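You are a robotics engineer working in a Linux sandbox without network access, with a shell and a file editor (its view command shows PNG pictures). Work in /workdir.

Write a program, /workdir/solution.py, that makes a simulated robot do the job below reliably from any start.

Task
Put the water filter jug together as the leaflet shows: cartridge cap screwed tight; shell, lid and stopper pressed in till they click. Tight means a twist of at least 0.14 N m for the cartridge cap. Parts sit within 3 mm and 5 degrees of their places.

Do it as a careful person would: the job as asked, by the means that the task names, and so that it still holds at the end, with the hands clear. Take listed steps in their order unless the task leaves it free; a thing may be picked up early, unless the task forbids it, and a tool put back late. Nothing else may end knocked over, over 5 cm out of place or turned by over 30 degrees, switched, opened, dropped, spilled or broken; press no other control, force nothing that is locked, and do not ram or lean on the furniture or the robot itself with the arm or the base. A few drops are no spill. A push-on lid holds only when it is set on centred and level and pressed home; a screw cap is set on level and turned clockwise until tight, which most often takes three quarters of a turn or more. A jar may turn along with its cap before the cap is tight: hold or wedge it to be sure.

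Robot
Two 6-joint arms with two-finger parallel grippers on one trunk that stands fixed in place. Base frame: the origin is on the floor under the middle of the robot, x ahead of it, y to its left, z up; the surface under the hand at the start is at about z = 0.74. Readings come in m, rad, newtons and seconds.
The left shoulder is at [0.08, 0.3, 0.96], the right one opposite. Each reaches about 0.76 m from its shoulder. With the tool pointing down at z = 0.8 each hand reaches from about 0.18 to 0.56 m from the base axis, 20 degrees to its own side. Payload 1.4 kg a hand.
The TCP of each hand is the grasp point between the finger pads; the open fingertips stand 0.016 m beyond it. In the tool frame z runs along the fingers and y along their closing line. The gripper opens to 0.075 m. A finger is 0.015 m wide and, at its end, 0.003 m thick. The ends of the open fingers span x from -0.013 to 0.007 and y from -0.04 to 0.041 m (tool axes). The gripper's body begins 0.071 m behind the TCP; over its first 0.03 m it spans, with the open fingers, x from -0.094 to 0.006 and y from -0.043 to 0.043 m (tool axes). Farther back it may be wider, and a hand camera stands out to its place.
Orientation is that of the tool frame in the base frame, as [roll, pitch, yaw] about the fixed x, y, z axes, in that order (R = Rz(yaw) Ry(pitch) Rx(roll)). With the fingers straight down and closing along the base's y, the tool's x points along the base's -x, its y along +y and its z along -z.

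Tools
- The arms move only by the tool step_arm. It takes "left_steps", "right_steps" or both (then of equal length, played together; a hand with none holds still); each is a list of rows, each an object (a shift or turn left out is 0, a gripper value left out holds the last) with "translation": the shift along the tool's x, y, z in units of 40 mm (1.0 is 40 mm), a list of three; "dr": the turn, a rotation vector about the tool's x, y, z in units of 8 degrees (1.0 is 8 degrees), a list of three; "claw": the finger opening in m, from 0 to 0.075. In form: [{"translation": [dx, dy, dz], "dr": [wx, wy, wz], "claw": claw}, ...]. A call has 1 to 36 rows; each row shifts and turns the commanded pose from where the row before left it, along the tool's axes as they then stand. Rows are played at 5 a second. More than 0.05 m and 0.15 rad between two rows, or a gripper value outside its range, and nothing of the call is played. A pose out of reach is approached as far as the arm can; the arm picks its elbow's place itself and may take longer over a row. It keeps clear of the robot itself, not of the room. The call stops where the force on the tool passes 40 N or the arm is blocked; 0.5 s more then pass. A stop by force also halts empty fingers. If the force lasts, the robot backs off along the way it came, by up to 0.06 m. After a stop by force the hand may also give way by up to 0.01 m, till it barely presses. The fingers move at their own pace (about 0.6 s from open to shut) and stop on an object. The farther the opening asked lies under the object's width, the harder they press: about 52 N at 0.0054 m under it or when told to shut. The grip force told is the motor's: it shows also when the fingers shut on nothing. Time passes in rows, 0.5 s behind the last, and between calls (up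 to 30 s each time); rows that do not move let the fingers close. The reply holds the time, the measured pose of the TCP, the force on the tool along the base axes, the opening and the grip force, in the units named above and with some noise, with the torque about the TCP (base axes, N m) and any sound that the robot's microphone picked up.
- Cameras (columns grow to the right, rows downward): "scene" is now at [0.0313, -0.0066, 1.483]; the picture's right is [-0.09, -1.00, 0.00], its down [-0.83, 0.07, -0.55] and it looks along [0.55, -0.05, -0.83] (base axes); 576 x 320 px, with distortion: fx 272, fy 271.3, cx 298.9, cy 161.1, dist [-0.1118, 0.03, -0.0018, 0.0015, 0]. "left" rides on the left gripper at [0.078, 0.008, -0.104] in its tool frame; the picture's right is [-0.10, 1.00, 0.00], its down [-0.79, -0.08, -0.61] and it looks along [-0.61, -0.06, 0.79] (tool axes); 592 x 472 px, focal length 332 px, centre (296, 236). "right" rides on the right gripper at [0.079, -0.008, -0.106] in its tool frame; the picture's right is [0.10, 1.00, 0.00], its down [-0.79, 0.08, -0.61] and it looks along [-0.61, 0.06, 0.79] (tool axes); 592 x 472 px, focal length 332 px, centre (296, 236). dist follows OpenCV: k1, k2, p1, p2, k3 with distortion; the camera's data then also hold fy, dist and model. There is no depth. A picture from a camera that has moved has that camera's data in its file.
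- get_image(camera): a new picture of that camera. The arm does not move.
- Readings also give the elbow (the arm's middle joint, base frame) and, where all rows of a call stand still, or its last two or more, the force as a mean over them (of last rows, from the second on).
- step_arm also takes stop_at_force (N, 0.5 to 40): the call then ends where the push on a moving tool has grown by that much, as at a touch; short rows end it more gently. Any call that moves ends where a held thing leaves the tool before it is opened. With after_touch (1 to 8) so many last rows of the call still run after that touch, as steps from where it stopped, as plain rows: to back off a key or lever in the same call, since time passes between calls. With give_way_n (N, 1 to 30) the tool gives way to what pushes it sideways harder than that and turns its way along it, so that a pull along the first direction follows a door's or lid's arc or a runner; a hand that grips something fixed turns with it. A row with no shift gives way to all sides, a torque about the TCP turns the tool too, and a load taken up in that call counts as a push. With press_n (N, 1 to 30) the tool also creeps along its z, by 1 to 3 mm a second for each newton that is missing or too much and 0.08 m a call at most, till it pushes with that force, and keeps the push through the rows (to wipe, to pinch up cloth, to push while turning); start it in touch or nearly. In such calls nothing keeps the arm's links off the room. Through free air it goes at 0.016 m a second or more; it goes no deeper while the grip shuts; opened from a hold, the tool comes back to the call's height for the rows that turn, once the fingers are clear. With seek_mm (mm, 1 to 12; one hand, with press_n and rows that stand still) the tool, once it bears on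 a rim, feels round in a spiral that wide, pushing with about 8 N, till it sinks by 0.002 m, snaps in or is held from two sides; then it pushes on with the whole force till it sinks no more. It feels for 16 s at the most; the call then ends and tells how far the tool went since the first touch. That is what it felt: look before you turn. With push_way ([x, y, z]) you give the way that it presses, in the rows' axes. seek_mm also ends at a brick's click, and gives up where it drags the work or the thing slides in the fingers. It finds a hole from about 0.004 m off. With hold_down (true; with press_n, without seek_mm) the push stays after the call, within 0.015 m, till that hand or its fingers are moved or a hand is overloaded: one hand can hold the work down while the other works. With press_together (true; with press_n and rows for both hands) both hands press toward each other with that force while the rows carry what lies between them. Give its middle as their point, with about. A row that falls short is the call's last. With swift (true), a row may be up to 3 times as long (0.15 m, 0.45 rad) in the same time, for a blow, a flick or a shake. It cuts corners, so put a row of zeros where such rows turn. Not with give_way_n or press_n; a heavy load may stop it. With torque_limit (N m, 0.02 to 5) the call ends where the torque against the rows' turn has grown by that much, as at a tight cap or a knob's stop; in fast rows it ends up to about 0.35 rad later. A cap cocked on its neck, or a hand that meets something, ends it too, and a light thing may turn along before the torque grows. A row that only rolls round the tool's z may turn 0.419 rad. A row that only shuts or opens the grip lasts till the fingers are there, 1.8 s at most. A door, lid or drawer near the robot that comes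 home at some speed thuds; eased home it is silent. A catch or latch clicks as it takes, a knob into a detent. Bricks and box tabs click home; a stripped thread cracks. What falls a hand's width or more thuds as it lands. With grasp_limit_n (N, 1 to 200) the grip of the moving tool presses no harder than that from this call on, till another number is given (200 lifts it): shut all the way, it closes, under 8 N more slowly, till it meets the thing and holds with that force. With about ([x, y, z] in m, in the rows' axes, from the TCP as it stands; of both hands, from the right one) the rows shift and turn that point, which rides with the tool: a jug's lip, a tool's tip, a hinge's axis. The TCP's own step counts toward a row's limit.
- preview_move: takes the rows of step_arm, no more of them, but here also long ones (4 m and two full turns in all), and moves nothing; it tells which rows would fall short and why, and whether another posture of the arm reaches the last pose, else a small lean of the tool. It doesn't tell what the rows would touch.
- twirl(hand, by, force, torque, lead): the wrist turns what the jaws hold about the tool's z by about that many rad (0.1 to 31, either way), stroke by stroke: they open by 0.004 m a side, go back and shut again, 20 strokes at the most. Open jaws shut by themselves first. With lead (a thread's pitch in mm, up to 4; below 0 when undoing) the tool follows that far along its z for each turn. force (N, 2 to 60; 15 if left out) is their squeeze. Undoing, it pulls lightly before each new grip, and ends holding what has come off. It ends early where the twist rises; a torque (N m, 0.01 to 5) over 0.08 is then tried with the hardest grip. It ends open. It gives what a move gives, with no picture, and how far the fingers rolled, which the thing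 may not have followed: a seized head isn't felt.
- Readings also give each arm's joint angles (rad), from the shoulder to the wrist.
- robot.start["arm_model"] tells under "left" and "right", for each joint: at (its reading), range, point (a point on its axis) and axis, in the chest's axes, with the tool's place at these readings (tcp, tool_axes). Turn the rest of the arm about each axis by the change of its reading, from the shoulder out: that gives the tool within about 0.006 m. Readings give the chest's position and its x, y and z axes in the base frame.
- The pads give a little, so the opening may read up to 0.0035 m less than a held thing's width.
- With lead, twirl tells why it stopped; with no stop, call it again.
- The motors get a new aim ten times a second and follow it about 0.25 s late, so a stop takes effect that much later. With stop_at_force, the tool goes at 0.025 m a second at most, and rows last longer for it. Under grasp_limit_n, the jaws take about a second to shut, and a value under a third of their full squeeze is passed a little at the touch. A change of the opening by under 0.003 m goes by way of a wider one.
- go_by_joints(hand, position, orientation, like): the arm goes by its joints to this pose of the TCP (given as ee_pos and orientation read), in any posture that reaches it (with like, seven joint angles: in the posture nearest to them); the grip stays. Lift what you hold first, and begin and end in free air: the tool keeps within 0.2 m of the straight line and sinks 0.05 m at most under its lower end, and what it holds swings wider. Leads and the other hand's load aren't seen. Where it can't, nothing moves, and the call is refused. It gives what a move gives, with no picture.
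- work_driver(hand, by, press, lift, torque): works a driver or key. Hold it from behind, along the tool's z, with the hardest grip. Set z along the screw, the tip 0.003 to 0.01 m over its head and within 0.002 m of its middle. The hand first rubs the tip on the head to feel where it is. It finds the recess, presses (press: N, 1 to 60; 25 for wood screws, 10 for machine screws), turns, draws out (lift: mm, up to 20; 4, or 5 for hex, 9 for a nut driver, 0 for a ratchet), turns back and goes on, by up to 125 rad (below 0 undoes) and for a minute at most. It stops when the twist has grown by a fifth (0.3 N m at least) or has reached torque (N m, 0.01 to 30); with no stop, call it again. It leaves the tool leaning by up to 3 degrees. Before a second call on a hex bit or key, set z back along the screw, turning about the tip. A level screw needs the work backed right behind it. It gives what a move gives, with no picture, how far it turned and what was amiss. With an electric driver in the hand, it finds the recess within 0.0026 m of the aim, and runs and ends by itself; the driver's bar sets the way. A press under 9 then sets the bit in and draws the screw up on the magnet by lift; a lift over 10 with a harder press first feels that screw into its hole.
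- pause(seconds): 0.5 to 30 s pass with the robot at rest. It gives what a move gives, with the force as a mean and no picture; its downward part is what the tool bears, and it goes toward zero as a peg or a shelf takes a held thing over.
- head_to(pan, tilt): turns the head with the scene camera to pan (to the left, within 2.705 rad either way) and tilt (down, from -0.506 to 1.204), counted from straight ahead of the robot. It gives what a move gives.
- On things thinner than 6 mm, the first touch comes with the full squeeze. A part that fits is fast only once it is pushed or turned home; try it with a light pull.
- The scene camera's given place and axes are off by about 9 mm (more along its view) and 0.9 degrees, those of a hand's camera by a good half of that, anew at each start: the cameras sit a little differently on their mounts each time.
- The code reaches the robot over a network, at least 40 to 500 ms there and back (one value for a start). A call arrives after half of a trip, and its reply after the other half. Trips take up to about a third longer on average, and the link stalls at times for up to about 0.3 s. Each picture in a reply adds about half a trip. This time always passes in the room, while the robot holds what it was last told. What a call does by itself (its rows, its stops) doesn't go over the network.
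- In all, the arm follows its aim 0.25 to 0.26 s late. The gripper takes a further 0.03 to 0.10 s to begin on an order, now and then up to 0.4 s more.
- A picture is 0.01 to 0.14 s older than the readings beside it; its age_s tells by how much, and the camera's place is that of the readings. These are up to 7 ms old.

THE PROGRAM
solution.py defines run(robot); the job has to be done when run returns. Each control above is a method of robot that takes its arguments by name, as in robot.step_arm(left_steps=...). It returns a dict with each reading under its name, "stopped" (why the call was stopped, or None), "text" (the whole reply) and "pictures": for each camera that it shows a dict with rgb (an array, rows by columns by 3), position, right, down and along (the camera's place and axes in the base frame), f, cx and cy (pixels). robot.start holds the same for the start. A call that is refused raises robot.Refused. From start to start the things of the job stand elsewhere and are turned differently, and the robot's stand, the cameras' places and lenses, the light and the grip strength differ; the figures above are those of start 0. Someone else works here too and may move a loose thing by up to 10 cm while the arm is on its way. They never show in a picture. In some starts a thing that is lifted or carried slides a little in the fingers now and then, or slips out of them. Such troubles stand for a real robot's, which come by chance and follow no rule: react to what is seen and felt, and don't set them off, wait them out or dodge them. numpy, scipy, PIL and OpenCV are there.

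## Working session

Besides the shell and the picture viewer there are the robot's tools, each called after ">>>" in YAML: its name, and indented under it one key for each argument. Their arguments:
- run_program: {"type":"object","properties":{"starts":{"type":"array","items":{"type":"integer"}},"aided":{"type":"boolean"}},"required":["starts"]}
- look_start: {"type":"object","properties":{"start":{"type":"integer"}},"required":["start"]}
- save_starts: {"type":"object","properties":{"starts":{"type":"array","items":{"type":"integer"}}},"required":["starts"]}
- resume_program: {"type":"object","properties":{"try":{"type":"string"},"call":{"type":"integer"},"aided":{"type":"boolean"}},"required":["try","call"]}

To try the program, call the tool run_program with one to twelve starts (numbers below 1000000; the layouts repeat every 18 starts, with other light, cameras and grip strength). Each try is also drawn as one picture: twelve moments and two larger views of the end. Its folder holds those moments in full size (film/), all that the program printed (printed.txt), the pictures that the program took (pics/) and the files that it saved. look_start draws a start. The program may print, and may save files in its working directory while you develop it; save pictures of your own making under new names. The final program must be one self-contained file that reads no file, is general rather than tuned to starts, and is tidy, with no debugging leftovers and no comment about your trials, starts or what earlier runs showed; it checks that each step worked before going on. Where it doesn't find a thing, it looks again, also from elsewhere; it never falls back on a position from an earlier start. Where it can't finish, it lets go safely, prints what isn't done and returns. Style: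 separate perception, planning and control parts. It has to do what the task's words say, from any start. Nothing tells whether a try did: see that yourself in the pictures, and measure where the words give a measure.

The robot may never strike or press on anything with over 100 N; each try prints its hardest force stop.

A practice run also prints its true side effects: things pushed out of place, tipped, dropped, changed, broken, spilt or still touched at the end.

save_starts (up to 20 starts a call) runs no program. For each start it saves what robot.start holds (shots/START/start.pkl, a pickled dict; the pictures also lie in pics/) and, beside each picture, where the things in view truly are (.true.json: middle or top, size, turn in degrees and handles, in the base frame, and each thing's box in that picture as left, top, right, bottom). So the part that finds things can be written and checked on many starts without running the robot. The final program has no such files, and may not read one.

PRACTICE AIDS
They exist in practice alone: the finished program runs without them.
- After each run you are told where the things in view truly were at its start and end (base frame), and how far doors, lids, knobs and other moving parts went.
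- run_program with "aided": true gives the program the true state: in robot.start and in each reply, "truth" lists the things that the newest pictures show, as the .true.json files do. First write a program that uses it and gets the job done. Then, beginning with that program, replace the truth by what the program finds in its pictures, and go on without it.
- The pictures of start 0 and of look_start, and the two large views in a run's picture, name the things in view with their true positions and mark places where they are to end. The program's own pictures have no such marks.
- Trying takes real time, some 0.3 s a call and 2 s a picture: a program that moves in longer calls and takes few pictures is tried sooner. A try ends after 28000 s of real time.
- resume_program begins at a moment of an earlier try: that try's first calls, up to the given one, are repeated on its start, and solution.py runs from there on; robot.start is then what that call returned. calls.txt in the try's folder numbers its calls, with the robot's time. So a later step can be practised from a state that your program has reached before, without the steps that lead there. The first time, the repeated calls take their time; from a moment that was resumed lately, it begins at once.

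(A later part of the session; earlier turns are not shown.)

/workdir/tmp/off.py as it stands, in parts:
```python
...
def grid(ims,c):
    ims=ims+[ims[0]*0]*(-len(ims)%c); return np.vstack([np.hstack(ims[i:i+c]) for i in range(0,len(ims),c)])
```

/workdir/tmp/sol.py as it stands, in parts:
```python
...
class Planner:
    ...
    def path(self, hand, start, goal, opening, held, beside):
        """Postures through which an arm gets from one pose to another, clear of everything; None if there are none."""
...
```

View /workdir/tmp/a.png

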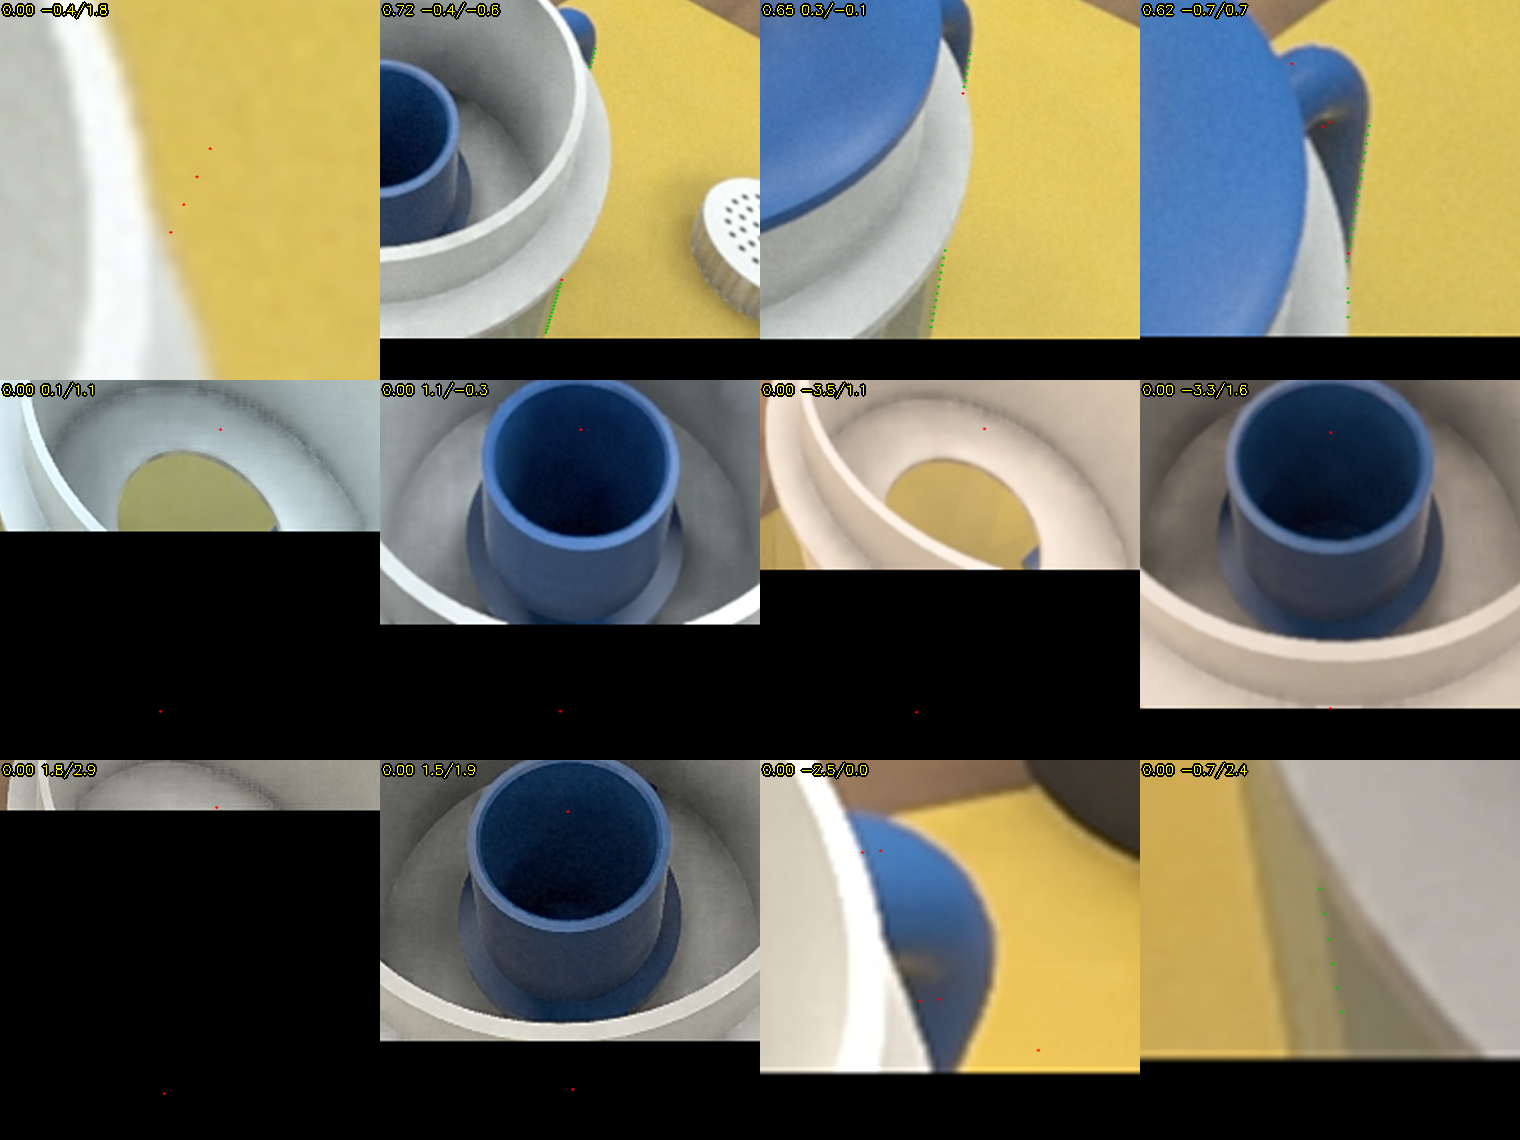

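```bash
cd /workdir && W=150 ./mv_ 009_start0 391 416 | sed -E 's/ t[0-9.]+ l//'; ./lg 009_start16 120 135 | head -6;  W=150 ./mv_ 009_start10 29 45| sed -E 's/ t[0-9.]+ l//; s/F .*//'; ./lg 009_start10 53 62 "TRUTH|TEXT"; grep -h "take_fix.*jug c" -A1 runs/009*/log.txt | grep -v "^--" | sed -E 's/ +/ /g' | cut -c1-60 | paste - -; for s in 0 10 12 16 3 5; do grep -m1 "take_fix.*tank c" -A2 runs/009_start$s/log.txt | tail -2 | sed -E 's/ +/ /g' | cut -c1-80 | paste - -; done
```

```text
391 2 p [442.1 87 941.5] lag [-0.3 -2.5 0.2] [-0.2 0.2 0.2] F [-2.3 0.9 -0.7] T [-10 -8 3] w57.7 dq [-4 7 -12 8 -2 8]
392 2 p [441.7 86 941.5] lag [0.1 -1.5 0.2] [-0.2 0.2 0.2] F [0.1 -0.2 1.4] T [-11 -4 0] w57.7 dq [-1 6 -11 8 -3 6]
393 1 p [441.5 86.7 941 ] lag [-8.9 3.6 -16 ] [1.6 3.3 -0.1] F [2.9 -2.6 6.8] T [-3 7 6] w57.7 dq [-1 29 13 23 -5 1]
394 3 p [442.2 87.4 941.1] lag [-10.3 4.4 -16.5] [1.7 3.5 -0.5] F [2.3 -0.9 7.8] T [-15 -15 7] w57.7 dq [-1 26 17 24 -8 -5]
395 3 p [441.9 87.8 940.7] lag [-10 5.2 -16.3] [1.7 3.6 -0.5] F [-1.8 1 3.6] T [-20 -22 3] w57.7 dq [1 27 14 28 -7 -8]
396 3 p [442.7 89.5 940.7] lag [-10.3 4.4 -16.3] [1.8 3.7 -0.2] F [1.3 -0.5 4.2] T [-11 -20 11] w57.7 dq [-1 30 10 32 -4 -2]
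397 3 p [443 89.7 940.5] lag [-9.4 4.8 -15.9] [1.8 4 -0.4] F [-0.9 1.1 3.5] T [-17 -19 6] w57.7 dq [2 37 -3 43 -7 -7]
398 1 p [443.2 89.3 941.7] lag [-0.2 0.4 -1.2] [0.2 0.5 0.1] F [3.9 -2.1 3.3] T [3 28 3] w57.7 dq [1 7 -7 9 -1 1]
399 2 p [442 89.9 941 ] lag [1 -0.2 -0.5] [-0.1 0 0 ] F [-0.7 -0.5 0.2] T [-3 2 -2] w67.9 dq [2 4 -3 -1 -2 0]
400 20 p [442.1 88.1 940.8] lag [-0.3 -1 0.2] [-0.2 0.5 0.3] F [3.6 -1.5 0.9] T [2 -2 -4] w67.9 dq [0 9 -15 15 -6 7]
401 2 p [442.1 88.1 940.4] lag [-0.4 -1.7 0.8] [-0.1 0.4 0.3] F [-1.4 0.6 -0.1] T [-2 -2 -2] w67.9 dq [-2 8 -17 16 -4 9]
402 2 p [441.3 87 941.3] lag [0.2 -1.3 0.3] [-0.3 0.4 0.3] F [-0.9 0.7 -0.1] T [-3 -2 -1] w67.9 dq [0 8 -15 12 -6 7]
404 2 p [440.8 86.8 941.3] lag [0.7 -1.1 0.3] [-0.1 0.3 0.3] F [1.2 -0.2 0.8] T [-3 7 -1] w57.3 dq [0 10 -17 13 -3 7]
405 2 p [440.8 86.9 941.3] lag [0.7 -1.2 0.3] [-0.1 0.3 0.3] F [0.3 -0.2 1.6] T [0 7 -1] w57.3 dq [0 10 -17 13 -3 7]
406 1 p [440.6 87.4 940.6] lag [-9 3.9 -15.8] [1.6 3.3 -0.1] F [3.3 -2.2 7.2] T [6 21 0] w57.3 dq [-1 28 13 24 -6 0]
407 3 p [441.7 88.6 940.4] lag [-10.8 4.2 -16 ] [1.5 3.7 -0.5] F [-1.4 1.4 5.2] T [-20 -22 9] w57.3 dq [0 25 17 25 -12 -6]
408 3 p [441.2 89.1 940.7] lag [-10.3 4.9 -16.5] [1.6 3.8 -0.5] F [1.5 -1.1 6.3] T [-27 -4 4] w57.3 dq [2 29 11 31 -11 -7]
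409 3 p [441.7 90.5 940.4] lag [-10.2 4.4 -16.2] [1.7 3.7 -0.5] F [-2.3 2.1 3.6] T [-15 -13 3] w57.3 dq [0 30 10 32 -6 -6]
410 3 p [442.5 91.4 940.1] lag [-9.8 4 -15.6] [1.6 3.6 -0.1] F [-4.3 1.9 3.2] T [-5 -18 8] w57.3 dq [0 29 10 30 -5 0]
411 1 p [442 90 941.7] lag [0.5 1.4 -1.6] [-0 0.5 0.1] F [5.9 -2.8 1.7] T [4 17 -8] w57.3 dq [5 8 -7 7 -5 -2]
412 2 p [441.6 90.8 941 ] lag [0.9 0.6 -0.9] [0 0.4 0 ] F [-0.2 0.3 0.1] T [-5 -2 -1] w68.6 dq [3 8 -9 7 -3 -2]
413 20 p [441.7 86.6 941.2] lag [0.3 -0.3 -0.2] [-0 0.3 0.6] F [-1.3 0.9 -1.1] T [1 2 -4] w68.6 dq [1 7 -11 10 0 10]
415 2 p [441.9 87.1 941.3] lag [0.1 -0.8 -0.3] [-0.1 0.3 -0 ] F [0.1 0 -0.4] T [-6 -5 3] w57.7 dq [0 6 -8 6 -4 0]
416 2 p [441.9 87.1 941.3] lag [0.1 -0.8 -0.3] [-0.1 0.3 -0 ] F [-0.2 0 0.8] T [-3 -4 3] w57.7 dq [0 6 -8 6 -4 0]
[122 t165] take 0.87 carbon block c[361.8 -48.8 784.6] ax[1.3 0.5] tilt1.3 moved [-2.9 8.9 -2.4]
[124 t167] take 0.85 carbon block c[362.4 -49.5 784.6] ax[1.3 0.7] tilt1.5 moved [0.6 -0.8 0 ]
[131 t175] check_held 0.87 carbon block c[360.3 -46 816.4] ax[1.7 0.3] tilt1.7 moved [2.2 -1.9 2.5]
[131 t175] insert left
[131 t175] TROUBLE in insert : the carbon block can't be put in as it is held
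[131 t175] Traceback (most recent call last):
29 13 p [415.1 84.5 1022.7] lag [3.8 -1.5 6 ] [-0.8 -0.9 0.2] 
30 4 p [417 83.8 1013.5] lag [1.9 -0.8 4.4] [-0.7 -0.7 0.1] 
31 2 p [417.9 83.5 1015.1] lag [2.3 -1 5.9] [-0.9 -0.9 -0.1] 
32 2 p [418.9 82.7 1017.9] lag [2.2 -0.9 5.3] [-0.7 -0.6 -0.1] 
33 1 p [419.1 83.4 1016.4] lag [2 -1.6 4.3] [-0.7 -0.8 -0 ] 
34 1 p [419.4 83 1016.7] lag [1.7 -1.5 1.5] [-0.6 -0.7 -0 ] 
35 1 p [418.3 82.2 1013.1] lag [2.6 -0.8 2.6] [-0.7 -0.8 0.2] 
36 1 p [419.8 83.3 1011.5] lag [1.7 -1.6 1.7] [-0.6 -0.7 -0 ] 
37 1 p [419.3 82.8 1008.8] lag [1.7 -1.4 1.9] [-0.7 -0.8 -0 ] 
38 1 p [419.5 82.6 1006.4] lag [1.4 -1.2 1.8] [-0.7 -0.7 -0 ] 
39 1 p [419.6 80.9 1005.5] lag [1.1 0.6 0.2] [-0.4 -0.4 0.1] 
40 1 p [420.3 81.7 1004.7] lag [-0.1 1.1 -1.5] [-0.1 -0.1 0 ] 
41 1 p [419.6 82.5 1004.1] lag [-0.7 1.4 -2.9] [0.2 0.1 0 ] 
42 1 p [419.9 82.7 1003.2] lag [-1.9 2.1 -3.6] [0.5 0.4 0.1] 
43 1 p [419.7 82.9 1002.6] lag [-3.1 2.9 -3.9] [0.7 0.6 0.1] 
44 1 p [420.5 81.6 999.9] lag [-5.3 5.2 -7.2] [1.3 1.2 0.2] 
45 1 p [419.2 80.9 997.9] lag [-6.3 8.2 -11.2] [2 1.9 0.3] 
[53 t76] TRUTH jug [392.4 39.5] -91.0 | tank [-1.4 -4.5 32 ] y79 t1
[57 t81] TRUTH jug [392.4 39.5] -91.0 | tank [-3.4 -0.5 0 ] y79 t0
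[28 t50] take_fix 0.64 jug c[442.4 79.7 842.5] ax[-0.1 2.3] 	[28 t50] FIX [442.2 87.1 879.7] [-1.7 1.4] held foot [ -82. 
[28 t46] take_fix 0.68 jug c[406. 28.9 850.8] ax[-3.3 0.7] t	[28 t46] FIX [396.1 31.1 882.5] [1.5 2.9] held foot [-103.1 
[29 t51] take_fix 0.66 jug c[492.1 -15.9 841.6] ax[0.8 1.1] 	[29 t51] FIX [494.7 -12.5 878.3] [-1.1 -0.3] held foot [-91.
[28 t41] take_fix 0.62 jug c[434.6 145. 835.1] ax[1.2 0.6] t	[28 t41] FIX [438.6 147. 871.8] [-1. -0.9] held foot [ -67.6
[42 t57] take_fix 0.61 jug c[439.6 138. 835.5] ax[1.6 1.4] t	[42 t57] FIX [443.9 141.9 869. ] [-1.4 -1.4] held foot [-4.8
[53 t67] take_fix 0.66 jug c[436.9 141.1 839.7] ax[1.7 1.5] 	[53 t67] FIX [441.3 145.2 873.1] [-1.5 -1.5] held foot [-0.7
[29 t46] take_fix 0.61 jug c[397.8 -20.3 846.3] ax[-1.5 1.7]	[29 t46] FIX [393.2 -15. 880.7] [-0.1 2.2] held foot [-107.3
[28 t38] take_fix 0.48 jug c[397.8 12.3 847.4] ax[-1.6 5.3] 	[28 t38] FIX [392.9 28.7 884.8] [-2.5 4.9] held foot [-96.8 
[49 t79] FIX [442.5 87. 878.4] [-1.2 1.1] 	[49 t79] TRUTH jug [442. 89.5] -90.0 | tank [-1. -1.5 0. ] y155 t0
[57 t81] FIX [390. 38.1 881. ] [2.2 2. ] 	[57 t81] TRUTH jug [392.4 39.5] -91.0 | tank [-3.4 -0.5 0. ] y79 t0
[50 t76] FIX [493.8 -11.9 877.3] [-0.8 -0.1] 	[50 t76] TRUTH jug [492. -10.5] -90.0 | tank [ 2. -1.5 0. ] y-87 t0
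[67 t83] FIX [439.2 145.7 872.1] [-0.5 -2.5] 	[67 t83] TRUTH jug [440.1 142.5] -88.0 | tank [-3.1 1.5 0. ] y-108 t0
[54 t72] FIX [392.6 -14.1 879.7] [0.4 1.6] 	[54 t72] TRUTH jug [392. -10.5] -90.0 | tank [-1. -0.5 0. ] y-100 t0
[62 t71] FIX [394.6 26.3 886.9] [-1.2 3.7] 	[62 t71] TRUTH jug [392. 37.5] -90.0 | tank [ 1. -3.5 0. ] y-100 t0
```

```bash
cd /workdir && cat > tmp/t.py <<'E'
from off import *
ims=[]
for run in ('009_start0','009_start3','009_start5','009_start10','009_start12','009_start16'):
    f=[f for f in sorted(glob.glob(f'/workdir/runs/{run}/pics/*scene.png'))][-1]
    ims.append(cv2.resize(cv2.imread(f)[50:260,110:460],None,fx=2,fy=2,interpolation=cv2.INTER_CUBIC))
print(f,os.listdir(os.path.dirname(f))[:6])
cv2.imwrite('/workdir/tmp/a.png',grid(ims,2))
E
cd tmp && python t.py
```

```text
/workdir/runs/009_start16/pics/014_scene.png ['002_left.png', '085_left.json', '124_left.json', '024_left.png', '137_left.json', '063_left.json']
```

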